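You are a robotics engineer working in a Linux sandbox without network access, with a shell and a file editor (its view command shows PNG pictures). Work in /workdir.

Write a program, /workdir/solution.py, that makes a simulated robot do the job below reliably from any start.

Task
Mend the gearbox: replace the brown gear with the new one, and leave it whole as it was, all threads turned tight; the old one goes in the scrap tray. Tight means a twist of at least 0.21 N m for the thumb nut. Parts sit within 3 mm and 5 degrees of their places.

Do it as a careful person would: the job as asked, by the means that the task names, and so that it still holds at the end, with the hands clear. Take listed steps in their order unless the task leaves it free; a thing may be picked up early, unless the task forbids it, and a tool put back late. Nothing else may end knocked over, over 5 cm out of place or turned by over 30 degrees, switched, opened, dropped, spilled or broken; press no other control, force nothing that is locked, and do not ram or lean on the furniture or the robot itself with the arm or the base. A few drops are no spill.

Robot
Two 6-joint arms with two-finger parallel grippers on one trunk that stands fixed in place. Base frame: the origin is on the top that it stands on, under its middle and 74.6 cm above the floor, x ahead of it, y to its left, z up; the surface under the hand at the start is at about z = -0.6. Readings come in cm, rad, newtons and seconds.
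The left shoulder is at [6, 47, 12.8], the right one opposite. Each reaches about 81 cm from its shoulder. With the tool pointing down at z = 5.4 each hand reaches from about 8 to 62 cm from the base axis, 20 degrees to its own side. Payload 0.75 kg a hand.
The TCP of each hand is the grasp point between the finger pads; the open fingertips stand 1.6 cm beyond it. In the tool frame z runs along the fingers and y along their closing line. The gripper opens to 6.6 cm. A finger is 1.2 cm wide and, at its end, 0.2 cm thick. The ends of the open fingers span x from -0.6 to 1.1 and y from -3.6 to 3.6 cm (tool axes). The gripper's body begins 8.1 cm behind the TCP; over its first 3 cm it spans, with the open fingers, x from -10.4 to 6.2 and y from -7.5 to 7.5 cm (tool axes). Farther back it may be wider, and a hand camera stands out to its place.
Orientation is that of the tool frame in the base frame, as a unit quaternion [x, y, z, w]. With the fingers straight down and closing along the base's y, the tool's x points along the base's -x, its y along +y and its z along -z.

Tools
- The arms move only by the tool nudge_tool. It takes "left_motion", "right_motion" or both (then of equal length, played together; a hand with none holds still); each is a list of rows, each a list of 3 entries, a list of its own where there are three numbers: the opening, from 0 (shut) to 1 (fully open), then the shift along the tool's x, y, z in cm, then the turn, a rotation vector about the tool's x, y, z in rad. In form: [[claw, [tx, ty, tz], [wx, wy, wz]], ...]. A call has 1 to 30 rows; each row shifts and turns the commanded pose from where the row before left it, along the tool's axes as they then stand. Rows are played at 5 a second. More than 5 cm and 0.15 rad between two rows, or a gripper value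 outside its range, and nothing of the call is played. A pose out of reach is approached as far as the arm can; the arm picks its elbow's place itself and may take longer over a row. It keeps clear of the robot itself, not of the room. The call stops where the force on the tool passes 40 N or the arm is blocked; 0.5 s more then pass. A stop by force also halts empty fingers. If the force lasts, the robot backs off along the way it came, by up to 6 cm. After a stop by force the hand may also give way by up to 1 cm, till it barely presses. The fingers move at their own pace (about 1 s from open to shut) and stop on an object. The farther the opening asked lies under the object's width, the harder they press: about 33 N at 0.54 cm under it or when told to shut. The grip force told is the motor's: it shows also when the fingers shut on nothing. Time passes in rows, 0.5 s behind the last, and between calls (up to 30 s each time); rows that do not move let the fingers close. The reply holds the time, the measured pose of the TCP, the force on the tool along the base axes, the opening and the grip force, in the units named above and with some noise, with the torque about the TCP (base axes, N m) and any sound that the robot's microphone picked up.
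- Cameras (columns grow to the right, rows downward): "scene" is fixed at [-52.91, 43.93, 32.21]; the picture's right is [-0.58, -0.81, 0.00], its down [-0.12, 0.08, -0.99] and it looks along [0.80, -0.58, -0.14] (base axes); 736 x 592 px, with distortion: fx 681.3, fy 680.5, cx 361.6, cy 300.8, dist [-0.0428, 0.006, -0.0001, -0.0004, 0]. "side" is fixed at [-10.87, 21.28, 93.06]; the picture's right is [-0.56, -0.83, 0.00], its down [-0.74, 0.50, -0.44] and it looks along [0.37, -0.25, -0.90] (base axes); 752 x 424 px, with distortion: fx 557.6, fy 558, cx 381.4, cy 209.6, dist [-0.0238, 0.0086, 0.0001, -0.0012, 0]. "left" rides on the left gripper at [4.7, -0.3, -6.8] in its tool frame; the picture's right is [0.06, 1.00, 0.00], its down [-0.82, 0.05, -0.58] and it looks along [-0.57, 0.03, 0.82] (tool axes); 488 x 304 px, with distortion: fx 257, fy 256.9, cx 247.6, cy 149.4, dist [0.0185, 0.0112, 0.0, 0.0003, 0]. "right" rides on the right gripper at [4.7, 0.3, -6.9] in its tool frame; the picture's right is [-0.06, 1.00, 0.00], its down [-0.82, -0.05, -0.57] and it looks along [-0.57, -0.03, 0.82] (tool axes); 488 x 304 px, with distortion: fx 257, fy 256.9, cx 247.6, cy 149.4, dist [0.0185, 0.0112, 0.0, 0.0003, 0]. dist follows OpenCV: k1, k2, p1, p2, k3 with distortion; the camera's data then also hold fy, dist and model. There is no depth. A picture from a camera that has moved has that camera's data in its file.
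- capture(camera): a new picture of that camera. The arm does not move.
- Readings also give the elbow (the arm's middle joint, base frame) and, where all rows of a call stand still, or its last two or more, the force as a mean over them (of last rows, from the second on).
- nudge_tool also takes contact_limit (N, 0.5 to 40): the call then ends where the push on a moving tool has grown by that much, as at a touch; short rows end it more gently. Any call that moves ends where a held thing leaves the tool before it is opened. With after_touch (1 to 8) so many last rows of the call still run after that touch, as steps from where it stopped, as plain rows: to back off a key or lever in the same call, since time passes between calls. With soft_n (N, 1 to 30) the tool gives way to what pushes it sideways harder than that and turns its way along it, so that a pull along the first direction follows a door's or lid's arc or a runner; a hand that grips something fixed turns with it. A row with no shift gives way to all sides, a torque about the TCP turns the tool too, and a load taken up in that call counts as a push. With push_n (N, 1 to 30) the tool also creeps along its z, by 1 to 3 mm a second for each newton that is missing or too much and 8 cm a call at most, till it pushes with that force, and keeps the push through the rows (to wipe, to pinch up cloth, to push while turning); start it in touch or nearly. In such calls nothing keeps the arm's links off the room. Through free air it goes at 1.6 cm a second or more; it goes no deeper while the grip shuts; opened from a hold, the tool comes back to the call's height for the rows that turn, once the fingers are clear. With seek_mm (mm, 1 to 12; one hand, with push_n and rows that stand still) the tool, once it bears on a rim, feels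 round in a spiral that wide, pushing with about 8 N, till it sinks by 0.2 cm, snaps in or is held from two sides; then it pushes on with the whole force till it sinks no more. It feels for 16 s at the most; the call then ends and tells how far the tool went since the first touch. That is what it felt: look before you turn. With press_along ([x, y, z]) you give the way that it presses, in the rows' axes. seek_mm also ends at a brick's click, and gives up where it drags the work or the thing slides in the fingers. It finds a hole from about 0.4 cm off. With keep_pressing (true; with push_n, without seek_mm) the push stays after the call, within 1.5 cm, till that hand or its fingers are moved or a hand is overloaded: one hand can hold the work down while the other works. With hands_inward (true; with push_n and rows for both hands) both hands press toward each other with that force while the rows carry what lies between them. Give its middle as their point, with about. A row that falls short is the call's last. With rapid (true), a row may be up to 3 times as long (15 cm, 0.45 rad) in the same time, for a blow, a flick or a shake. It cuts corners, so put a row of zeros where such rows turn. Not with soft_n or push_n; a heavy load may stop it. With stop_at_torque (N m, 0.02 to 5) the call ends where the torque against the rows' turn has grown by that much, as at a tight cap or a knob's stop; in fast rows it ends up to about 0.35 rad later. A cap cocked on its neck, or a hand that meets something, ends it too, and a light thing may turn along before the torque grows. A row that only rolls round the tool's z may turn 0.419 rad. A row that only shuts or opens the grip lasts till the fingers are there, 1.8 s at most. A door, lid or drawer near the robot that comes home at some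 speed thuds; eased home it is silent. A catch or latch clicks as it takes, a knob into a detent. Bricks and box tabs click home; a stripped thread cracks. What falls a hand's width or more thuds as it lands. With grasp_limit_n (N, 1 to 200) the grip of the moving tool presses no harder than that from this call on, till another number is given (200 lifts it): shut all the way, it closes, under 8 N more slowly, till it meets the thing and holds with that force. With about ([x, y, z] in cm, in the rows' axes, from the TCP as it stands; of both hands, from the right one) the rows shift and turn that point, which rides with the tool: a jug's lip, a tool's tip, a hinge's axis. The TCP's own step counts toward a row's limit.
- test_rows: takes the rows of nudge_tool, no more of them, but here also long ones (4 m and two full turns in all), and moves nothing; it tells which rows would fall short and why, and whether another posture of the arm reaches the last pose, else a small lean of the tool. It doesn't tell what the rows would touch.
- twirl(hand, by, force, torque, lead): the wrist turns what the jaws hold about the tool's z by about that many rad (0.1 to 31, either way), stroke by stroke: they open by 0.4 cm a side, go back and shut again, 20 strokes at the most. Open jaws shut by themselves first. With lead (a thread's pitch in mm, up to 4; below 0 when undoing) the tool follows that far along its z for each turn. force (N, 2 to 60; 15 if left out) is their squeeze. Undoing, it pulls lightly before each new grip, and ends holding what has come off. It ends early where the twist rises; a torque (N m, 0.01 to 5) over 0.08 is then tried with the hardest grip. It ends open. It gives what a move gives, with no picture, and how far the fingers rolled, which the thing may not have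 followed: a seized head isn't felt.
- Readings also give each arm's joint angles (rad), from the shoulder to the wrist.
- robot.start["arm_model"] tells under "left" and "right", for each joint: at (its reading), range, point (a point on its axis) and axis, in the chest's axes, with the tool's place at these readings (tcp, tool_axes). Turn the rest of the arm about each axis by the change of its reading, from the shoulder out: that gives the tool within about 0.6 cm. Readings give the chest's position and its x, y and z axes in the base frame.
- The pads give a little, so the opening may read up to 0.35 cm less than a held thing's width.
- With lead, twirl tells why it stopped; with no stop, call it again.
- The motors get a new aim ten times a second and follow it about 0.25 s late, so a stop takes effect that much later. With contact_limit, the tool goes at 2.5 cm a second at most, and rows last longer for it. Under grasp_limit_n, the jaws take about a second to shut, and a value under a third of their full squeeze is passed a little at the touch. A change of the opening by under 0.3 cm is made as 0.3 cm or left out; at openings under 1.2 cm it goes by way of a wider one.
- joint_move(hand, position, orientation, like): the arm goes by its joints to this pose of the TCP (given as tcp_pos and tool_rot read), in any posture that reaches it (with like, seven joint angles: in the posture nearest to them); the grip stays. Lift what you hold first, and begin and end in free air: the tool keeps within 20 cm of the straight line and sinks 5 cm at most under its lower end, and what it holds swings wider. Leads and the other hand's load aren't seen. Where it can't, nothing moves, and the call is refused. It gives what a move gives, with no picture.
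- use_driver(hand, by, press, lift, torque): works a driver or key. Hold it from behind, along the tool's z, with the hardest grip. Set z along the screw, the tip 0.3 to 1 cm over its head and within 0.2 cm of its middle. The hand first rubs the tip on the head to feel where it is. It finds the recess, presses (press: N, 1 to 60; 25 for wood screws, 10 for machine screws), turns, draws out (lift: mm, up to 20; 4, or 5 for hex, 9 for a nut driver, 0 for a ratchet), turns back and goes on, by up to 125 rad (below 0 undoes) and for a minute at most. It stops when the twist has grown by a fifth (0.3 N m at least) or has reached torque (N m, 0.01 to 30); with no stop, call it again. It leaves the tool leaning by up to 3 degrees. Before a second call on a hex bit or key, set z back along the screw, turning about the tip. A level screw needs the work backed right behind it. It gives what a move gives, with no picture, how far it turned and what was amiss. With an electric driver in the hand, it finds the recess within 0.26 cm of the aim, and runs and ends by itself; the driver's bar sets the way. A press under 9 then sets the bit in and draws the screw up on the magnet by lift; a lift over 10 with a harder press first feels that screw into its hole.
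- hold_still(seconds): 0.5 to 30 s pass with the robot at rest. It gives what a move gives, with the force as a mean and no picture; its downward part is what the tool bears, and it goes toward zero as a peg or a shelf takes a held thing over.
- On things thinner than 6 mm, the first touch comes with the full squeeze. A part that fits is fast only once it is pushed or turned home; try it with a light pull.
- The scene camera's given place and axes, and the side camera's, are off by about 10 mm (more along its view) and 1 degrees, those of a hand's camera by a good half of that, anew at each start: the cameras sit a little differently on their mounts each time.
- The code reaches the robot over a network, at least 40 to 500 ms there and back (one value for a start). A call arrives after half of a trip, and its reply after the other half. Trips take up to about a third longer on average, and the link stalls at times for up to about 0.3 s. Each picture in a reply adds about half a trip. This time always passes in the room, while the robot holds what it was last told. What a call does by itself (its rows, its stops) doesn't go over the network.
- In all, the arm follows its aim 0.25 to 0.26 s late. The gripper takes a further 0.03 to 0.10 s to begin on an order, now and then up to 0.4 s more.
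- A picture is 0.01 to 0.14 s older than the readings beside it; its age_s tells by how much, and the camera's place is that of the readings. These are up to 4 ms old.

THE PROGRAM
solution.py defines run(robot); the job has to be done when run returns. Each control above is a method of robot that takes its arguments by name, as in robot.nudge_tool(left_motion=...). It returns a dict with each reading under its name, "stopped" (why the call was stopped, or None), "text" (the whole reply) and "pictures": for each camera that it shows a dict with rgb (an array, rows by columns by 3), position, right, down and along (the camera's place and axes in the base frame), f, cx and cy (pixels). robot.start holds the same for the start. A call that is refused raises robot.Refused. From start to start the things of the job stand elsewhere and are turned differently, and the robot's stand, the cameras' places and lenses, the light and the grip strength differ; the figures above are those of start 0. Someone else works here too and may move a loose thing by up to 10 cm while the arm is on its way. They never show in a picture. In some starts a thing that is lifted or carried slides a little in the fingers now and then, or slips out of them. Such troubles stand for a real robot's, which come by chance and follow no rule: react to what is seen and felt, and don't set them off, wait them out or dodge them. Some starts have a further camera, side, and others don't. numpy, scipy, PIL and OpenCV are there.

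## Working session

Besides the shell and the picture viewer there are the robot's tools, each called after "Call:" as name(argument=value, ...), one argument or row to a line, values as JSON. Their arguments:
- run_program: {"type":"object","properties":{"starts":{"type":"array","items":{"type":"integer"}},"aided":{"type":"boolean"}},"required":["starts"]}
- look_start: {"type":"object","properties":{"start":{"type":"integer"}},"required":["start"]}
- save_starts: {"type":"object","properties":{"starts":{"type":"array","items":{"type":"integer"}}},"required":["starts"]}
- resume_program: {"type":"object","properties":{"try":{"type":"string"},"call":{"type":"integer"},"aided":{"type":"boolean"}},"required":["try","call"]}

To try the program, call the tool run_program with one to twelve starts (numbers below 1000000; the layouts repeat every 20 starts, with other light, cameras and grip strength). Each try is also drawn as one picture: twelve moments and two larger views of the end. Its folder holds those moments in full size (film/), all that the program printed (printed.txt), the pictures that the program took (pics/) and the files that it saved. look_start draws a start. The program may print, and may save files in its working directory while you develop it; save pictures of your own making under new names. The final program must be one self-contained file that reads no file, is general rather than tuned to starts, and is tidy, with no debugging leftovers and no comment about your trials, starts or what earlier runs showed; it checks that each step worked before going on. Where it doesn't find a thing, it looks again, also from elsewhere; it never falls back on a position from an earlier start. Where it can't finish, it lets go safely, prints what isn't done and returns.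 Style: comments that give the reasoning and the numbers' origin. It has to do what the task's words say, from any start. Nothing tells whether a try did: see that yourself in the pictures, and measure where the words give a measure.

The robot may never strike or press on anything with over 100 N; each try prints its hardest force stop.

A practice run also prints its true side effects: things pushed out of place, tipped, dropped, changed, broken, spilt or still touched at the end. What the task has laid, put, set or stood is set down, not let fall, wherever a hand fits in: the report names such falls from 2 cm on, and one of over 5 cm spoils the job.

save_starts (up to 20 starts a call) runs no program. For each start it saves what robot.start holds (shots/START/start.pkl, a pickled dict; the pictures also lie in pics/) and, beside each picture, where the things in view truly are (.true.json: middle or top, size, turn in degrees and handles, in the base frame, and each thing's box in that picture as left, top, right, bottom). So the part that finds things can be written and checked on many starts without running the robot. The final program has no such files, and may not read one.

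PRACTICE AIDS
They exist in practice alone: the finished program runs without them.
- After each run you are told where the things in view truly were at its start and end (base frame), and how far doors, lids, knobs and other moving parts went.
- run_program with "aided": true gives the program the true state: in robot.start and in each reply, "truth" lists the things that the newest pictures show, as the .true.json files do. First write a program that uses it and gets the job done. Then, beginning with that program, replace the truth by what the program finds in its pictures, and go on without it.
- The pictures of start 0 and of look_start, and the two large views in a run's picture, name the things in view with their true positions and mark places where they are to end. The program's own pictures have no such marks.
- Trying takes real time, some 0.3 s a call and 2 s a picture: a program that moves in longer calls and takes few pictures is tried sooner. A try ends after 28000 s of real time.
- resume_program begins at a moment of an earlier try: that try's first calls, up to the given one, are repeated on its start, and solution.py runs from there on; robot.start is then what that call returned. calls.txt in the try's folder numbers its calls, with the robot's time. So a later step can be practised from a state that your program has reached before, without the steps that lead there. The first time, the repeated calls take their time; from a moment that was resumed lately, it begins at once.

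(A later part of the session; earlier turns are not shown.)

```bash
cd /workdir/dev; cat src/40_arm.py src/50_cell.py
```

```text
# ----------------------------------------------------------------------------
# The arms
# ----------------------------------------------------------------------------

class Trouble(Exception):
    """A step did not work."""


class Chain:
    """An arm's kinematics, from robot.start["arm_model"]."""

    JOINTS = [0, 1, 3, 4, 5, 6]  # the third reading is a dummy

    def __init__(self, start, side):
        model = start["arm_model"][side]
        chest = pose(start["chest position"], turn_of(np.array(start["chest axes"]).T))
        self.zero = np.array(model["at"])[self.JOINTS]
        self.limits = np.array(model["range"])[self.JOINTS]
        self.points = carry(chest, model["point"])[self.JOINTS]
        self.axes = unit(np.array(model["axis"])[self.JOINTS]) @ chest[:3, :3].T
        self.home = chest @ pose(model["tcp"], turn_of(np.array(model["tool_axes"]).T))

    def forward(self, joints):
        """The tool's pose and its Jacobian."""
        link, axes, points = np.eye(4), [], []
        for axis, point, angle in zip(self.axes, self.points, joints - self.zero):
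            axes.append(link[:3, :3] @ axis)
            points.append(carry(link, point))
            hinge = pose(turn=axis * angle)
            hinge[:3, 3] = point - hinge[:3, :3] @ point
            link = link @ hinge
        tool = link @ self.home
        return tool, np.c_[np.cross(axes, tool[:3, 3] - points), axes].T

    def inverse(self, goal, joints):
        for _ in range(15):
            tool, jacobian = self.forward(joints)
            step = np.linalg.lstsq(jacobian, gap(goal, tool), rcond=1e-5)[0]
            joints = joints + step * min(1, 0.4 / (abs(step).max() + 1e-12))
            if abs(step).max() < 1e-5:
                break
        return joints


class Arm:
    """One arm, commanded by where its fingers truly are in the work frame."""

    STRETCHED = 0.62  # the controller does not straighten the elbow much further
    OPEN = 6.6

    def __init__(self, cell, side, first_state):
        self.cell, self.side = cell, side
        self.outward = 1 if side == "left" else -1
        self.chain = Chain(cell.robot.start, side)
        # This arm's share of the cell's error state.
        bounds = first_state + np.array([0, 6, 8, 11, 17, 23])
        self.offsets, self.sag, self.foot, self.mount, self.play = map(slice, bounds, bounds[1:])
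        # The fingertips are off by millimetres though the wrist is off by degrees,
        # so the errors of the first three joints must mostly make up for the wrist's.
        levers = self.chain.forward(self.chain.zero)[1][:3]
        self.coupling = np.eye(6)
        self.coupling[:3, 3:] = -0.8 * np.linalg.solve(levers[:, :3], levers[:, 3:])
        self.mounts = []  # the camera's given pose on the tool, once per picture
        self.lag = np.zeros(6)  # commanded less measured joint angles
        self.opening = self.OPEN
        self.load, self.held_width = None, 0.0  # the part in the fingers
        self.berth = 0.8  # extra room for the stand; it grows if the controller wants more
        self.grey = 100.0  # the table's colour in the last picture
        self.read(cell.robot.start)
        self.played_at = self.joints

    def read(self, reply):
        side = self.side
        self.reading = pose(reply[side + "_tcp_pos"], Rotation.from_quat(reply[side + "_tool_rot"]).as_rotvec())
        # The pose is told more finely than the joint angles are.
        self.joints = self.chain.inverse(self.reading, np.array(reply[side + "_joint angles"])[Chain.JOINTS])
        self.width, self.squeeze = reply[side + "_grip_width"], reply[side + "_grasp_force"]
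        self.force, self.torque = np.array(reply[side + "_wrist_force"]), np.array(reply[side + "_torque"])

    def bend(self, joints, state):
        """True less measured joint angles: zero errors, and sag that grows with the lever."""
        levers = self.chain.forward(joints)[1][2, 1:3] / 40
        return self.coupling @ state[self.offsets] + np.r_[0, state[self.sag] * levers, 0, 0, 0]

    def true_tool(self, joints, state):
        tool = self.chain.forward(joints + self.bend(joints, state))[0]
        return nudged(inv(upright(*state[:4])) @ pose(state[self.foot]) @ tool, state[self.play])

    def true_mount(self, state):
        given = np.median(self.mounts, 0)
        return pose(given[:3], given[3:]) @ pose(state[self.mount][:3], state[self.mount][3:])

    @property
    def tool(self):
        return self.true_tool(self.joints, self.cell.state)

    @property
    def slack(self):
        """How far each joint trails its command through friction.

        Measured by reversing the joints in small steps; the shoulder's grows with its load.
        """
        lever = abs(self.chain.forward(self.joints)[1][2, 1])
        return np.array([5.0, 0.25 * lever, 6.5, 2.0, 0.0, 4.0]) * 1e-3

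    def joints_for(self, goal, near):
        state = self.cell.state
        goal = pose(-state[self.foot]) @ self.cell.work @ nudged(goal, -state[self.play])
        joints = self.chain.inverse(goal, near)
        return joints - self.bend(joints, state)

    def posture(self, goal):
        """The joint angles, elbow up, that reach a pose with some room left; else None."""
        outer = self.cell.work @ goal
        first, last = self.chain.axes[[0, 5], 2]  # up or down, in the model's own posture
        bearing = [np.arctan2(*(frame[:2, 3] - self.chain.points[0, :2])[::-1]) for frame in (self.chain.home, outer)]
        swing = wrap(bearing[1] - bearing[0])
        roll = yaw_of(outer) - yaw_of(self.chain.home) - swing
        seed = np.array([self.chain.zero[0] + swing / first, 0.2, 1.6, 0, 1.35, self.chain.zero[5] + roll / last])
        joints = self.joints_for(goal, seed)
        joints[5] = wrap(joints[5])
        room = np.minimum(joints - self.chain.limits[:, 0], self.chain.limits[:, 1] - joints).min()
        missed = abs(gap(goal, self.true_tool(joints, self.cell.state))).max()
        return joints if room > 0.08 and joints[2] > self.STRETCHED and missed < 0.02 else None

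    def play_rows(self, commands, rest=1, **options):
        """Send commanded joint angles as rows; gives whether a stop that was asked for came."""
        before = self.chain.forward(self.joints + self.lag)[0]
        rows = []
        for joints in list(commands) + [commands[-1]] * rest:
            after = self.chain.forward(joints)[0]
            step = inv(before) @ after
            rows.append([float(np.clip(self.opening / self.OPEN, 0, 1)),
                         step[:3, 3].round(4).tolist(), turn_of(step).round(5).tolist()])
            before = after
        for first in range(0, len(rows), 30):
            reply = self.cell.call("nudge_tool", **{self.side + "_motion": rows[first:first + 30]}, **options)
            stopped, short = reply["stopped"], "out of reach" in reply["text"]
            # After either, the controller commands the pose that the arm has got to.
            self.lag = np.zeros(6) if stopped or short else commands[min(first + 29, len(commands) - 1)] - self.joints
            if self.load and self.width < self.held_width - 0.7:
                lost = self.load
                lost.pass_to(None)
                raise Trouble("the %s slipped out of the fingers" % lost.name)
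            if short:
                self.berth += 0.5
                raise Trouble("the %s arm fell short of its way" % self.side)
            if stopped and not {"stop_at_torque", "seek_mm"} & set(options):
                raise Trouble("the %s arm met something" % self.side)
            if stopped:
                return True
        return False

    def move(self, goals, pace=3.0, turn=0.115, free=True, rest=1, **options):
        """Go along straight lines through the goals, pace cm and turn rad a row at most.

        Each joint's command leads by its slack in the way that it moves. In free
        air no joint can trail by more, which keeps the reckoned lag honest.
        """
        corners = [self.tool] + list(np.reshape(goals, (-1, 4, 4)))
        steps = [gap(b, a) for a, b in zip(corners, corners[1:])]
        costs = np.array([max(norm(s[:3]) / pace, norm(s[3:]) / turn, 1e-6) for s in steps])
        total = np.cumsum(costs)
        speeds = np.ones(int(np.ceil(total[-1])))
        if len(speeds) > 1:
            speeds = np.r_[0.5, speeds[1:], 0.55, 0.2]  # ease in and out
        began = joints = self.joints
        lag, slack, commands = self.lag, self.slack, []
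        for mark in np.cumsum(speeds) / speeds.sum() * total[-1]:
            leg = min(np.searchsorted(total, mark), len(steps) - 1)
            share = 1 - (total[leg] - mark) / costs[leg]
            target = self.joints_for(nudged(corners[leg], steps[leg] * share), joints)
            change = target - joints
            lag = lag + np.clip(abs(change) / 1e-3, 0, 1) ** 2 * (np.sign(change) * slack - lag)
            lag, joints = np.clip(lag, -slack, slack), target
            commands.append(joints + lag)
        if abs(self.lag).max() > 0.03:
            commands.insert(0, self.joints)  # first let go of a push
        _before = self.joints, self.lag  #DBG
        stopped = self.play_rows(commands, rest, **options)
        dbg_joints(self, _before, commands, free and not stopped)  #DBG
        if free and not stopped:
            dragged = (self.joints - began) * np.sign(lag) > 0.05
            self.lag = np.where(dragged, np.sign(lag) * self.slack, np.clip(self.lag, -self.slack, self.slack))
        return stopped

    def settle(self, goal, within=0.07, height=0.2, tries=6):
        """Creep up to a pose in free air; gives whether it got there.

        The wrist joints stick and then jump, so small shifts are left to the others.
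        """
        for attempt in range(tries + 1):
            error = gap(goal, self.tool)
            square = norm(error[3:]) < 0.9 * DEG
            done = square and norm(error[:2]) < within and abs(error[2]) < height
            if done or attempt == tries:
                dbg("settle", attempt, error[:3], error[3:] / DEG)  #DBG
                return done
            if not square or norm(error[:3]) > 0.8:
                self.move(goal, pace=1.0)
                continue
            change = np.linalg.solve(self.chain.forward(self.joints)[1][:3, :3],
                                     self.cell.work[:3, :3] @ error[:3])
            lag = self.lag.copy()
            worth = abs(change) > np.minimum((0.0007, 0.001, 0.0015), 0.99 * abs(change).max())
            lag[:3] = np.where(worth, change + np.sign(change) * self.slack[:3], lag[:3])
            _before = self.joints, self.lag  #DBG
            self.play_rows([self.joints + lag])
            dbg_joints(self, _before, [_before[0] + lag], True)  #DBG
            self.lag = np.clip(self.lag, -self.slack, self.slack)

    def seek(self, force=4, width=6):
        """Press truly downward and spiral, up to width mm out, till the load drops in."""
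        self.move(self.tool)
        now, lower = (self.chain.forward(self.joints_for(raised(self.tool, by), self.joints))[0] for by in (0, -1))
        way = unit((inv(now) @ lower)[:3, 3]).tolist()
        self.play_rows([self.joints + self.lag], 2, push_n=force, seek_mm=width, press_along=way)
        self.lag = np.zeros(6)

    def grip(self, opening):
        self.opening = opening
        self.play_rows([self.joints + self.lag])
        self.held_width = self.width

    def release(self, opening):
        """Open the fingers. If a push was left over, the hand springs aside; bring it back."""
        tool = self.tool
        self.load.pass_to(None)
        self.grip(opening)
        self.lag = np.zeros(6)
        if norm((self.tool - tool)[:2, 3]) > 0.3:
            dbg("SPRANG", (self.tool - tool)[:3, 3])  #DBG
            self.settle(tool, 0.2, 0.3, 4)
# ----------------------------------------------------------------------------
# What is known about the work place
# ----------------------------------------------------------------------------

class Cell:
    """The arms, the parts, and a Kalman filter over the robot's own errors.

    The state holds the gearbox's place (x, y, z, yaw) and, for each arm, its
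    joints' zero errors, its sag, its foot, its camera's seat and a rest ("play") that is
    valid only near the present posture. Every picture of the gearbox refines it.
    """

    # The task's figures: degrees at the wrist, millimetres at the fingertips, and
    # for a camera's seat half a degree and some millimetres, more along its view.
    ARM_DOUBT = np.r_[[0.012] * 3, 0.06, 0.025, 0.06, 0.005, 0.005, [0.3] * 3, 0.35, 0.35, 1.1, [0.01] * 3]
    PLAY = np.array([0.04, 0.04, 0.06, 0.004, 0.004, 0.002])  # what the error model leaves over
    SURPRISE = np.array([0.4, 0.4, 0.2, 0.01, 0.01, 0.01])  # and what it may, at its worst
    BLUR = np.diag(np.r_[[0.015] * 3, [0.001] * 3] ** 2)  # no picture is better than this
    FIRST_DOUBT = np.diag(np.r_[4, 4, 0.7, 0.15, np.tile(np.r_[ARM_DOUBT, PLAY], 2)] ** 2)

    def __init__(self, robot):
        self.robot = robot
        self.state = np.zeros(50)
        self.doubt = self.FIRST_DOUBT.copy()
        self.arms = [Arm(self, "left", 4), Arm(self, "right", 27)]
        turn = 2 * np.pi
        self.wheel = Part("hand wheel", WHEEL, turn, upright(PINION_X, 0, WHEEL_Z), SQUARE_TOP, 1.5, 4.95)
        self.nuts = [Part("thumb nut", NUT, turn / 12, upright(x, 0, NUT_Z), STUD_TOP, 0.45, 2.7)
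                     for x in (-STUD_X, STUD_X)]
        self.bar = Part("bridge bar", BAR, turn, upright(0, 0, BAR_Z), SQUARE_TOP, 0.2, 2.55)
        self.old, self.new = (Part(name, shape, turn / GEAR_TEETH, upright(GEAR_X, 0, GEAR_Z), PIN_TOP, 1.45, 2.05)
                              for name, shape in (("brown gear", OLD_GEAR), ("new gear", NEW_GEAR)))
        self.new.local = None
        self.pinion = Part("pinion", PINION, turn / PINION_TEETH, upright(PINION_X, 0, GEAR_Z))
        self.large = Part("large gear", LARGE_GEAR, turn / LARGE_TEETH, upright(LARGE_X, 0, GEAR_Z))
        self.tray, self.leaflet = Part("scrap tray", TRAY, np.pi), Part("leaflet", LEAFLET, turn)
        self.plate = Part("plate", PLATE, turn, np.eye(4))
        self.parts = []  # filled once the gearbox is found

    @property
    def work(self):
        """The work frame in the robot's base frame."""
        return upright(*self.state[:4])

    def call(self, name, **arguments):
        try:
            reply = getattr(self.robot, name)(**arguments)
        except self.robot.Refused as refusal:
            raise Trouble("a move was refused: %s" % refusal) from refusal
        dbg_reply(name, reply)  #DBG
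        for arm in self.arms:
            arm.read(reply)
            self.fade_play(arm, arm.joints)
        return reply

    def fade_play(self, arm, joints):
        kept = np.exp(-norm(joints - arm.played_at) / 0.5)
        arm.played_at = joints
        self.state[arm.play] *= kept
        self.doubt[arm.play] *= kept
        self.doubt[:, arm.play] *= kept
        self.doubt[arm.play, arm.play] += (1 - kept ** 2) * np.diag(self.PLAY ** 2)

    def snap(self, arm):
        """A picture from a hand, with its camera's pose in the work frame."""
        view = View(self.robot.capture(camera=arm.side)["pictures"][arm.side])
        mount = inv(arm.reading) @ view.camera
        arm.mounts.append(np.r_[mount[:3, 3], turn_of(mount)])
        view.arm, view.joints, view.width = arm, arm.joints, arm.width
        view.camera = self.camera_of(view, self.state)
        arm.grey = view.balance(self.bodies(view)[0], arm.grey)
        dbg_view(view)  #DBG
        return view

    @staticmethod
    def camera_of(view, state):
        return view.arm.true_tool(view.joints, state) @ view.arm.true_mount(state)

    def bodies(self, view, fingers=FINGER_MASKS, without=()):
        """All that the view should show, in the camera's frame, and each part's number."""
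        to_camera, to_tool = inv(view.camera), inv(view.arm.true_mount(self.state))
        parts = [part for part in self.parts if part.local is not None and part not in without]
        bodies = [(shape, to_tool @ upright(y=side * view.width / 2)) for shape, side in zip(fingers, (-1, 1))]
        bodies += [(STAND, to_camera @ inv(self.work))] + [(part.shape, to_camera @ part.place) for part in parts]
        return bodies, {part: 3 + k for k, part in enumerate(parts)}

    def clearance(self, points, without=()):
        """How far the points are from all that stands on the table."""
        things = [(STAND, inv(self.work))] + [
            (part.shape, part.local) for part in self.parts
            if part.local is not None and not part.holder and part not in without]
        return np.min([shape.distance(carry(inv(place), points)) for shape, place in things], 0)

    def learn(self, view, bodies, chosen, camera_for, starts, widest=18, need=0.6):
        """One filter step from bodies whose pose camera_for(state) is relative to.

        starts are guesses at how the bodies are displaced, in the camera's frame;
        edges are sought up to widest pixels from there.
        Gives the share of their outline that met an edge, or 0 if it was too little.
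        """
        camera, own = camera_for(self.state), slice(view.arm.offsets.start, view.arm.play.stop)
        change = np.zeros((6, len(self.state)))
        for k in np.r_[:4, own]:
            moved = inv(camera_for(self.state + 1e-4 * np.eye(len(self.state))[k])) @ camera
            change[:, k] = np.r_[moved[:3, 3], turn_of(moved)] / 1e-4
        sway = np.c_[np.diag((0.9, 0.9, 0.45)) / view.camera[2, 3], [(0, 1, 0), (-1, 0, 0), (0, 0, 0.5)]]

        def match(state_doubt):
            doubt = change @ state_doubt @ change.T + self.BLUR
            pixels = 3 * view.focal[0] * np.sqrt(np.trace(sway @ doubt @ sway.T))
            fits = [Fit(view, bodies, chosen, doubt, np.clip(pixels, 5, widest), start) for start in starts]
            return max(fits, key=lambda result: result.merit), state_doubt, doubt

        best, state_doubt, doubt = match(self.doubt)
        if best.share < 0.9:
            # An edge that is missed may lie beyond the search, if the filter is too sure.
            humbler = self.doubt.copy()
            humbler[view.arm.play, view.arm.play] += np.diag(self.SURPRISE ** 2)
            second = match(humbler)
            if second[0].hits > best.hits + 12 and second[0].share > best.share + 0.1:
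                dbg("SURPRISE", best.hits, best.share)  #DBG
                best, state_doubt, doubt = second
        dbg("learn", chosen, "hits %.0f share %.2f" % (best.hits, best.share), best.step[:3], best.step[3:] / DEG)  #DBG
        if best.hits < 25 or best.share < need:
            return 0
        view.__dict__.setdefault("drawn", []).append(best.outline)  #DBG
        gain = state_doubt @ change.T @ inv(doubt)
        self.state += gain @ best.step
        self.doubt = state_doubt - gain @ (doubt - inv(inv(doubt) + best.information)) @ gain.T
        view.camera = self.camera_of(view, self.state)
        return best.share

    def learn_mount(self, arm, views):
        """The fingers ride with the camera, so their outline tells how it is seated.

        In the mean of several pictures they alone stay sharp. The crease between their
        faces, half of all the points, shows only in some lights.
        """
        views = [view for view in views if view.arm is arm]
        view = copy.copy(views[0])
        view.show(np.mean([view.rgb for view in views], 0))
        fingers = self.bodies(view, FINGERS)[0][:2]
        return self.learn(view, fingers, [0, 1], arm.true_mount, [spot_fingers(view, fingers)], 5, 0.4)

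    def learn_arm(self, view, also=(), guesses=(np.eye(4),)):
        """The plate is screwed down, so its outline tells where the camera is."""
        bodies, numbers = self.bodies(view)
        return self.learn(view, bodies, [numbers[part] for part in (self.plate, *also)],
                          lambda state: self.camera_of(view, state),
                          [inv(view.camera) @ guess @ view.camera for guess in guesses])

    def look(self, arm, also=()):
        view = self.snap(arm)
        self.learn_arm(view, also)
        return view

    def locate(self, view, part, shift=0.3, rise=0.1, tilt=0.01, any_yaw=False, guesses=None, need=0.6):
        """Refine a part's pose within the given doubts; gives whether it is there."""
        guesses = [part.place] if guesses is None else guesses
        yaw = min(part.period / 6, 0.2)
        roll = 0.001 if part is self.bar else tilt  # glare widens the bar just as a roll would
        need *= 0.65 if part.toothed else 1  # blur and shade hide a third of a gear's outline
        if any_yaw:
            count = 3 if part.period < 1 else 12
            guesses = [guess @ upright(yaw=wrap(k * part.period / count, part.period))
                       for guess in guesses for k in range(count)]
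        kept, best = part.local, (0, 0, None)
        for guess in guesses:
            part.place = guess
            bodies, numbers = self.bodies(view)
            # The doubts hold about the part's middle, along its axes.
            middle = carry(bodies[numbers[part]][1], (0, 0, min(part.shape.high[2] / 2 + 0.4, 2.2)))
            axes = bodies[numbers[part]][1][:3, :3]
            spread = np.block([[axes, np.cross(middle, axes.T).T], [np.zeros((3, 3)), axes]])
            spread = spread * (shift, shift, rise, roll, tilt, yaw)
            pixels = 2.5 * view.focal[0] * max(shift, rise) / middle[2]
            result = Fit(view, bodies, [numbers[part]], spread @ spread.T, pixels)
            if result.hits >= 12 and result.merit > best[0]:
                best = (result.merit, result.share, view.camera @ result.move @ inv(view.camera) @ guess)
                view.best = result.outline  #DBG
        part.local = kept
        dbg_located(self, view, part, best)  #DBG
        if best[1] >= need:
            part.place = best[2]
        return best[1] >= need
```

```bash
cd /workdir/dev; cat src/55_find.py src/60_moves.py
```

```text
# ----------------------------------------------------------------------------
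# Finding things whose place is not known
# ----------------------------------------------------------------------------

def blobs(view, mask, height, least, most):
    """The middles of the mask's patches of so many square cm, largest first."""
    mask = cv2.morphologyEx(mask.astype(np.uint8), cv2.MORPH_OPEN, np.ones((3, 3), np.uint8))
    found = []
    for contour in cv2.findContours(mask, cv2.RETR_EXTERNAL, cv2.CHAIN_APPROX_SIMPLE)[0]:
        outline = view.on_level(cv2.convexHull(contour)[:, 0], height)[:, :2].astype(np.float32)
        area = cv2.contourArea(outline)
        if least < area < most:
            found.append((area, cv2.minEnclosingCircle(outline)[0]))
    return sorted(found, reverse=True)


def spot_fingers(view, fingers):
    """The shift, of all that a camera's seat allows, that lays the fingers best on their edges."""
    outline = Outline(view, fingers, [0, 1], 7)
    points = outline.seen([place for _, place in fingers])[::2]
    lighter = (outline.normals * np.sign(LOOKS[outline.outer, :1] - LOOKS[outline.inner, :1]))[::2]
    slopes = np.dstack(np.gradient(cv2.GaussianBlur(view.features[..., 0], (0, 0), 1.5))[::-1])
    slopes /= norm(slopes, axis=2, keepdims=True) + 0.015  # a faint edge counts nearly like a strong one
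    across, best = np.arange(-1.2, 1.21, 0.08), []  # steps of two pixels
    for depth in np.arange(-3.2, 3.21, 0.16):
        shifts = lattice(across, across, (depth,))
        pixels = view.project(points + shifts[:, None])
        scores = ((view.sample(slopes, pixels) * lighter).sum(2) * view.inside(pixels)).sum(1)
        best.append((scores.max(), *shifts[scores.argmax()]))
    return pose(max(best)[1:])


def spot_gearbox(view):
    """A score and a rough pose: a red wheel with a blue plate under it."""
    on_plate = lattice(np.arange(-12, 12.1), (-4.2, -3.4, 3.4, 4.2), (1.0,))
    beside = np.r_[lattice(np.arange(-12, 12.1), (-6.5, 6.5), (1.0,)),
                   lattice((-15, 15), np.arange(-4, 4.1), (1.0,))]
    points, signs = np.r_[on_plate, beside], np.r_[np.ones(len(on_plate)), -np.ones(len(beside))]
    blue, best = view.mask(BLUE).astype(np.float32), (0, np.eye(4))
    for _, middle in blobs(view, view.mask(RED), WHEEL_Z + 2.4, 6, 45)[:4]:
        frames = [upright(*(middle + shift), 0, yaw) @ upright(-PINION_X)
                  for shift in lattice((-1, 0, 1), (-1, 0, 1)) for yaw in np.arange(0, 360, 4) * DEG]
        pixels = view.pixels_of([carry(frame, points) for frame in frames])
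        scores = (view.sample(blue, pixels) * view.inside(pixels)) @ signs
        if scores.max() > best[0]:
            best = (scores.max(), frames[scores.argmax()])
    return best


class Mosaic:
    """Pictures laid on one level plane, without what is known to stand in them."""

    STEP = 0.2

    def __init__(self, cell, views, middle, radius, height, without=()):
        marks = np.arange(-radius, radius + 0.01, self.STEP)
        self.points = (lattice(marks, marks, (height,)) + (*middle, 0)).reshape(len(marks), -1, 3)
        self.seen, self.light, self.edges = np.zeros((3, len(marks), len(marks)), np.float32)
        for view in views:
            taken = view.covered(cell.bodies(view, without=without)[0])
            seen = carry(inv(view.camera), self.points)
            pixels = view.project(seen)
            # Near and steep views are the sharper and the better placed.
            weight = np.minimum(1, (30 / norm(seen, axis=2)) ** 3) * view.inside(pixels, 4) * (seen[..., 2] > 1)
            weight = (weight * (view.sample(taken, pixels) < 0.1)).astype(np.float32)
            light = view.sample(view.features[..., 0] - np.float32(LOOKS[TABLE, 0]), pixels) / 0.3
            along_x, along_y = np.gradient(cv2.GaussianBlur(light, (0, 0), 0.6))
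            slope = along_x + 1j * along_y
            # Squared, a slope keeps its direction but not its sign; a step of 4 % counts half.
            self.edges = self.edges + weight * slope ** 2 / (abs(slope) ** 2 + 0.04 ** 2)
            self.light += weight * np.clip(light, 0, 0.5)
            self.seen += weight
        self.edges, self.light = (values / (self.seen + 0.01) for values in (self.edges, self.light))
        self.seen = self.seen / (self.seen + 0.01)

    def best(self, yaws, values, strips, score):
        """The best score and pose of a pattern of strips (x, y, half length, half width).

        values(yaw) is the map to be averaged over each strip; score turns the means into one.
        """
        size, best = len(self.seen), (-1, None)
        for yaw in yaws:
            turn = cv2.getRotationMatrix2D(((size - 1) / 2,) * 2, -yaw / DEG, 1)
            turned = cv2.warpAffine(np.dstack([values(yaw), self.seen]).astype(np.float32), turn, (size, size))
            means = []
            for strip in strips:
                x, y, half_x, half_y = np.round(np.divide(strip, self.STEP)).astype(int)
                sums = cv2.blur(turned, (2 * half_y + 1, 2 * half_x + 1), borderType=cv2.BORDER_CONSTANT)
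                mean = sums[..., 0] / (0.85 * sums[..., 1] + 0.15)
                means.append(cv2.warpAffine(mean, np.float32([(1, 0, -y), (0, 1, -x)]), (size, size)))
            scores = score(*means)
            if scores.max() > best[0]:
                spot = (np.array(np.unravel_index(scores.argmax(), scores.shape)) - (size - 1) / 2) * self.STEP
                best = (scores.max(), upright(*self.points.mean((0, 1))[:2], 0, yaw) @ upright(*spot))
        return best

    def rectangle(self, half_x, half_y):
        """An outline, be it lighter or darker than the table: steel shows either way."""
        def score(front, back, left, right):
            return (np.maximum([front, back, -left, -right], 0) + 0.1).prod(0) ** 0.25 - 0.1

        strips = [(sign * half_x, 0, 0.2, 0.85 * half_y) for sign in (1, -1)]
        strips += [(0, sign * half_y, 0.85 * half_x, 0.2) for sign in (1, -1)]
        return self.best(np.arange(0, 180, 2.5) * DEG, lambda yaw: (self.edges * np.exp(-2j * yaw)).real, strips, score)

    def white_edge(self, facing):
        """The leaflet's lower edge: 42 cm of paper with the darker table before it."""
        strips = [(0, 1.2, 21, 1.0), (0, -1.2, 21, 1.0), (0, 5, 21, 3.0)]
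        return self.best(facing + np.arange(-60, 61, 3) * DEG, lambda yaw: self.light, strips,
                         lambda foot, before, face: np.minimum(foot, face + 0.1) - before)
# ----------------------------------------------------------------------------
# Getting about and looking around
# ----------------------------------------------------------------------------

class Scout(Cell):
    """Moves the hands through free air, and finds the things of the job."""

    HIGH = 31.0  # of a TCP whose fingers pass over everything, the 27 cm leaflet too

    def __init__(self, robot):
        super().__init__(robot)
        self.away = set()  # the arms that wait at their own side

    def room(self, arm, joints, opening, without=(), loaded=True):
        """The clearance of each corner of a hand, and of what it carries, in a posture."""
        balls = hand_points(opening)
        if arm.load and loaded:
            balls = np.r_[balls, np.pad(carry(arm.load.local, arm.load.skin), ((0, 0), (0, 1)))]
        points = carry(arm.true_tool(joints, self.state), balls[:, :3])
        # The controller guards the stand by where it takes the hand to be.
        guarded = STAND.distance(carry(arm.chain.forward(joints)[0], balls[:, :3])) - arm.berth
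        return np.min([self.clearance(points, without), points[:, 2] + 0.3, guarded], 0) - balls[:, 3]

    def route(self, arm, goal):
        """The lowest way to a pose that keeps 1.5 cm clear, or as much as its ends do.

        It runs straight in the joint angles, so it stays within reach and the wrist
        turns the way that its limits allow.
        """
        opening, last = max(arm.width, arm.opening), arm.posture(goal)
        if last is None:
            raise Trouble("the %s arm does not reach there" % arm.side)
        needed = min(1.5, *(self.room(arm, end, opening).min() - 0.2 for end in (arm.joints, last)))
        for detour in (False, True):
            for height in (0, 6, 8, 10, 12, 14, 17, 21, 26, self.HIGH):
                corners = [raised(end, max(0, height - end[2, 3])) for end in (arm.tool, goal)]
                if detour:
                    corners.insert(1, inv(self.work) @ upright(19, 20 * arm.outward, max(height, 10)) @ DOWN)
                postures = [joints for joints in (arm.joints, *map(arm.posture, corners), last) if joints is not None]
                way = [joints for a, b in zip(postures, postures[1:])  # about one to the centimetre
                       for joints in np.linspace(a, b, int(abs((b - a) * (35, 35, 25, 10, 10, 9)).max()) + 2)[1:]]
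                if all(self.room(arm, joints, opening).min() > needed for joints in way):
                    return [arm.true_tool(joints, self.state) for joints in way]
        raise Trouble("there is no free way for the %s arm" % arm.side)

    def go(self, arm, goal):
        """Only one arm is over the work at a time."""
        for other in self.arms:
            if other is not arm:
                self.withdraw(other)
        self.away.discard(arm)
        arm.move(self.route(arm, goal), 2.0 if arm.load else 3.0, rest=2)

    def withdraw(self, arm):
        if arm not in self.away:
            arm.move(self.route(arm, inv(self.work) @ upright(21, 37 * arm.outward, self.HIGH) @ DOWN))
            self.away.add(arm)

    def go_to_see(self, arm, target, height, yaw):
        """Aim a hand's camera at a spot, from above it or else from nearer the arm's own side."""
        target = np.array([*target[:2], 1.0])
        homeward = unit(carry(inv(self.work), (20, 40 * arm.outward, 0)) - target)
        for turn, back in lattice((0, 0.6, -0.6, 1.5, -1.5), np.arange(0, 33, 4)):
            position = target + back * homeward
            position[2] = height
            # 20 degrees off the tool's axis the view passes just beyond the fingertips.
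            distance = norm(target - position)
            tool = upright(*position, yaw + turn) @ DOWN
            sight = unit(tool[:3, :3] @ (4.7 - (distance + 6.8) * np.tan(20 * DEG), 0, distance))
            lean = np.cross(sight, unit(target - position))
            tool = nudged(tool, np.r_[0, 0, 0, unit(lean) * np.arcsin(norm(lean))])
            joints = arm.posture(tool) if sight @ unit(target - position) > 0.6 else None
            if joints is not None and self.room(arm, joints, arm.OPEN).min() > 2.5:
                self.go(arm, tool)
                return True
        return False

    def overview(self, arm, spots=((20, 8), (32, 14), (30, 28), (10, 22))):
        """Pictures of an arm's half of the table, from above all that stands on it."""
        views = []
        for x, y in spots:
            for lean in (20, 10, 0, -10):  # the camera looks as steeply down as the wrist allows
                tool = inv(self.work) @ pose((x, y * arm.outward, self.HIGH), (0, lean * DEG, 0)) @ DOWN
                if arm.posture(tool) is not None:
                    self.go(arm, tool)
                    views.append(self.look(arm) if self.parts else self.snap(arm))
                    break
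        return views

    def learn_afresh(self, view, taught):
        """A filter step from a picture of the whole gearbox, however rough the state is."""
        self.fade_play(view.arm, view.joints)
        view.camera = self.camera_of(view, self.state)
        score, guess = (np.inf, np.eye(4)) if view.arm in taught else spot_gearbox(view)
        dbg("spot", view.n, score, show(guess))  #DBG
        if score > 30 and self.learn_arm(view, [self.wheel, self.bar, *self.nuts], [np.eye(4), guess]):
            taught.append(view.arm)

    def learn_mounts(self, views):
        """Begin the filter anew, from the cameras' seats."""
        self.doubt = self.FIRST_DOUBT.copy()
        for arm in self.arms:
            self.state[arm.mount] = 0
            if not self.learn_mount(arm, views):
                raise Trouble("the %s camera does not show its fingers" % arm.side)
        for view in views:
            view.camera = self.camera_of(view, self.state)

    def find_gearbox(self):
        views = []
        for spots in (((20, 8), (32, 14), (30, 28), (10, 22)), ((12, 10), (27, 12), (20, 22))):
            for arm in self.arms:
                views += self.overview(arm, spots)
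            self.learn_mounts(views)
            spotted = sorted(((*spot_gearbox(view), view) for view in views), key=lambda item: -item[0])
            score, guess, _ = spotted[0]
            if score > 30:
                self.state[:4] = *guess[:2, 3], -0.5, yaw_of(guess)
                self.parts = [self.plate, self.wheel, *self.nuts, self.bar, self.old, self.new,
                              self.pinion, self.large, self.tray, self.leaflet]
                return [view for _, _, view in spotted]
        raise Trouble("the gearbox is not in sight")

    def survey(self):
        """Find the gearbox, learn the arms' errors from it, then find the other things."""
        for arm in self.arms:  # back and up leads away from the leaflet's face
            arm.move([upright(21, y, self.HIGH) @ DOWN for y in (arm.reading[1, 3], 37 * arm.outward)])
            self.away.add(arm)
        wide, close, taught = self.find_gearbox(), [], []
        for view in wide:
            self.learn_afresh(view, taught)
        self.find_leaflet(wide)
        # Views at unlike headings tell the wrist's errors from the camera's.
        for arm in self.arms[::-1]:
            end = np.sign(carry(inv(self.work), arm.chain.points[0])[0])
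            for x, height, heading in ((2, 19, 0), (5, 15, -90), (5, 15, 60)):
                if self.go_to_see(arm, (x * end, 0), height, heading * arm.outward * DEG - self.state[3]):
                    close.append(self.snap(arm))
                    self.learn_afresh(close[-1], taught)
        # The first steps were linearised far from the truth, so weigh all pictures anew.
        views, taught = close + wide, []
        self.learn_mounts(views)
        for view in views:
            self.learn_afresh(view, taught)
        if min(taught.count(arm) for arm in self.arms) < 2:
            raise Trouble("the gearbox does not look as expected")
        for arm in self.arms:
            self.fade_play(arm, arm.joints)
        self.find_leaflet(views)
        dbg_survey(self, views)  #DBG
        for part in (self.new, self.tray):
            self.find(part, views)

    def find_leaflet(self, views):
        mosaic = Mosaic(self, views, (0, 0), 50, 0.3, [self.leaflet])
        score, place = mosaic.white_edge(-np.pi / 2 - self.state[3])
        dbg("leaflet", score, show(place), true_leaflet())  #DBG
        self.leaflet.local = place if score > 0.1 else None

    def candidates(self, part, views, middle, radius):
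        """Places within radius of the middle where the pictures may show a part, best first."""
        if part in (self.tray, self.bar):
            half_x, half_y, height = (6.35, 4.85, 2.4) if part is self.tray else part.shape.high
            score, place = Mosaic(self, views, middle, radius + half_x, height, [part]).rectangle(half_x, half_y)
            dbg("rectangle", part.name, score, show(place), true_of(part, place[:3, 3]))  #DBG
            return [place] if score > 0.3 else []
        # A part may lie on the gearbox or in the tray, but is none of the things of its own colour.
        colour, (reach, _, top) = part.shape.materials[0], part.shape.high
        under = [other for other in self.parts if other is part
                 or (colour not in other.shape.materials and other is not self.leaflet)]
        found = []
        for view in views:
            mask = view.mask(colour) & (view.covered(self.bodies(view, without=under)[0]) < 0.5)
            found += [(abs(area / (3.5 * reach ** 2) - 1), *spot)
                      for area, spot in blobs(view, mask, 0.45 * top, reach ** 2, 7 * reach ** 2)]
        places = []
        for _, *spot in sorted(found):
            if norm(np.subtract(spot, middle)) < radius and all(norm(spot - place[:2, 3]) > 2 for place in places):
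                places.append(upright(*spot))
        return places[:4]

    def confirm(self, part, middle):
        """Look closely at a spot from up to three sides; gives whether the part is near it."""
        views = []
        arm = self.arms[0] if carry(self.work, (*middle, 0))[1] > 0 else self.arms[1]
        arm = next((other for other in self.arms if other.load), arm)  # no needless carrying
        for heading in (0, -80, 70):
            if not self.go_to_see(arm, middle, 17, heading * arm.outward * DEG - self.state[3]):
                continue
            views.append(self.look(arm))
            guesses = self.candidates(part, views if part is self.tray else views[-1:], middle, 14)
            if part is self.tray and guesses:
                part.local = guesses[0]
                return True
            if part is self.bar:
                guesses += [guess @ upright(yaw=np.pi) for guess in guesses]
            if part.local is not None and part is not self.tray:
                guesses.append(part.place)
                if part is not self.new and norm(part.seat[:2, 3] - middle) < 3:
                    guesses.append(part.seat)
            if guesses and self.locate(views[-1], part, 0.6, 0.4, 0.03, part is not self.bar, guesses):
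                return True
        return False

    def find(self, part, views=()):
        """Look for a loose thing where it was, in the given pictures, and then all over the table."""
        if part.local is not None and self.confirm(part, part.place[:2, 3]):
            return
        for again in (False, True):
            if again:
                views = [view for arm in self.arms for view in self.overview(arm)]
            if views and any(self.confirm(part, place[:2, 3]) for place in self.candidates(part, views, (0, 0), 45)):
                return
        raise Trouble("the %s is not in sight" % part.name)
```

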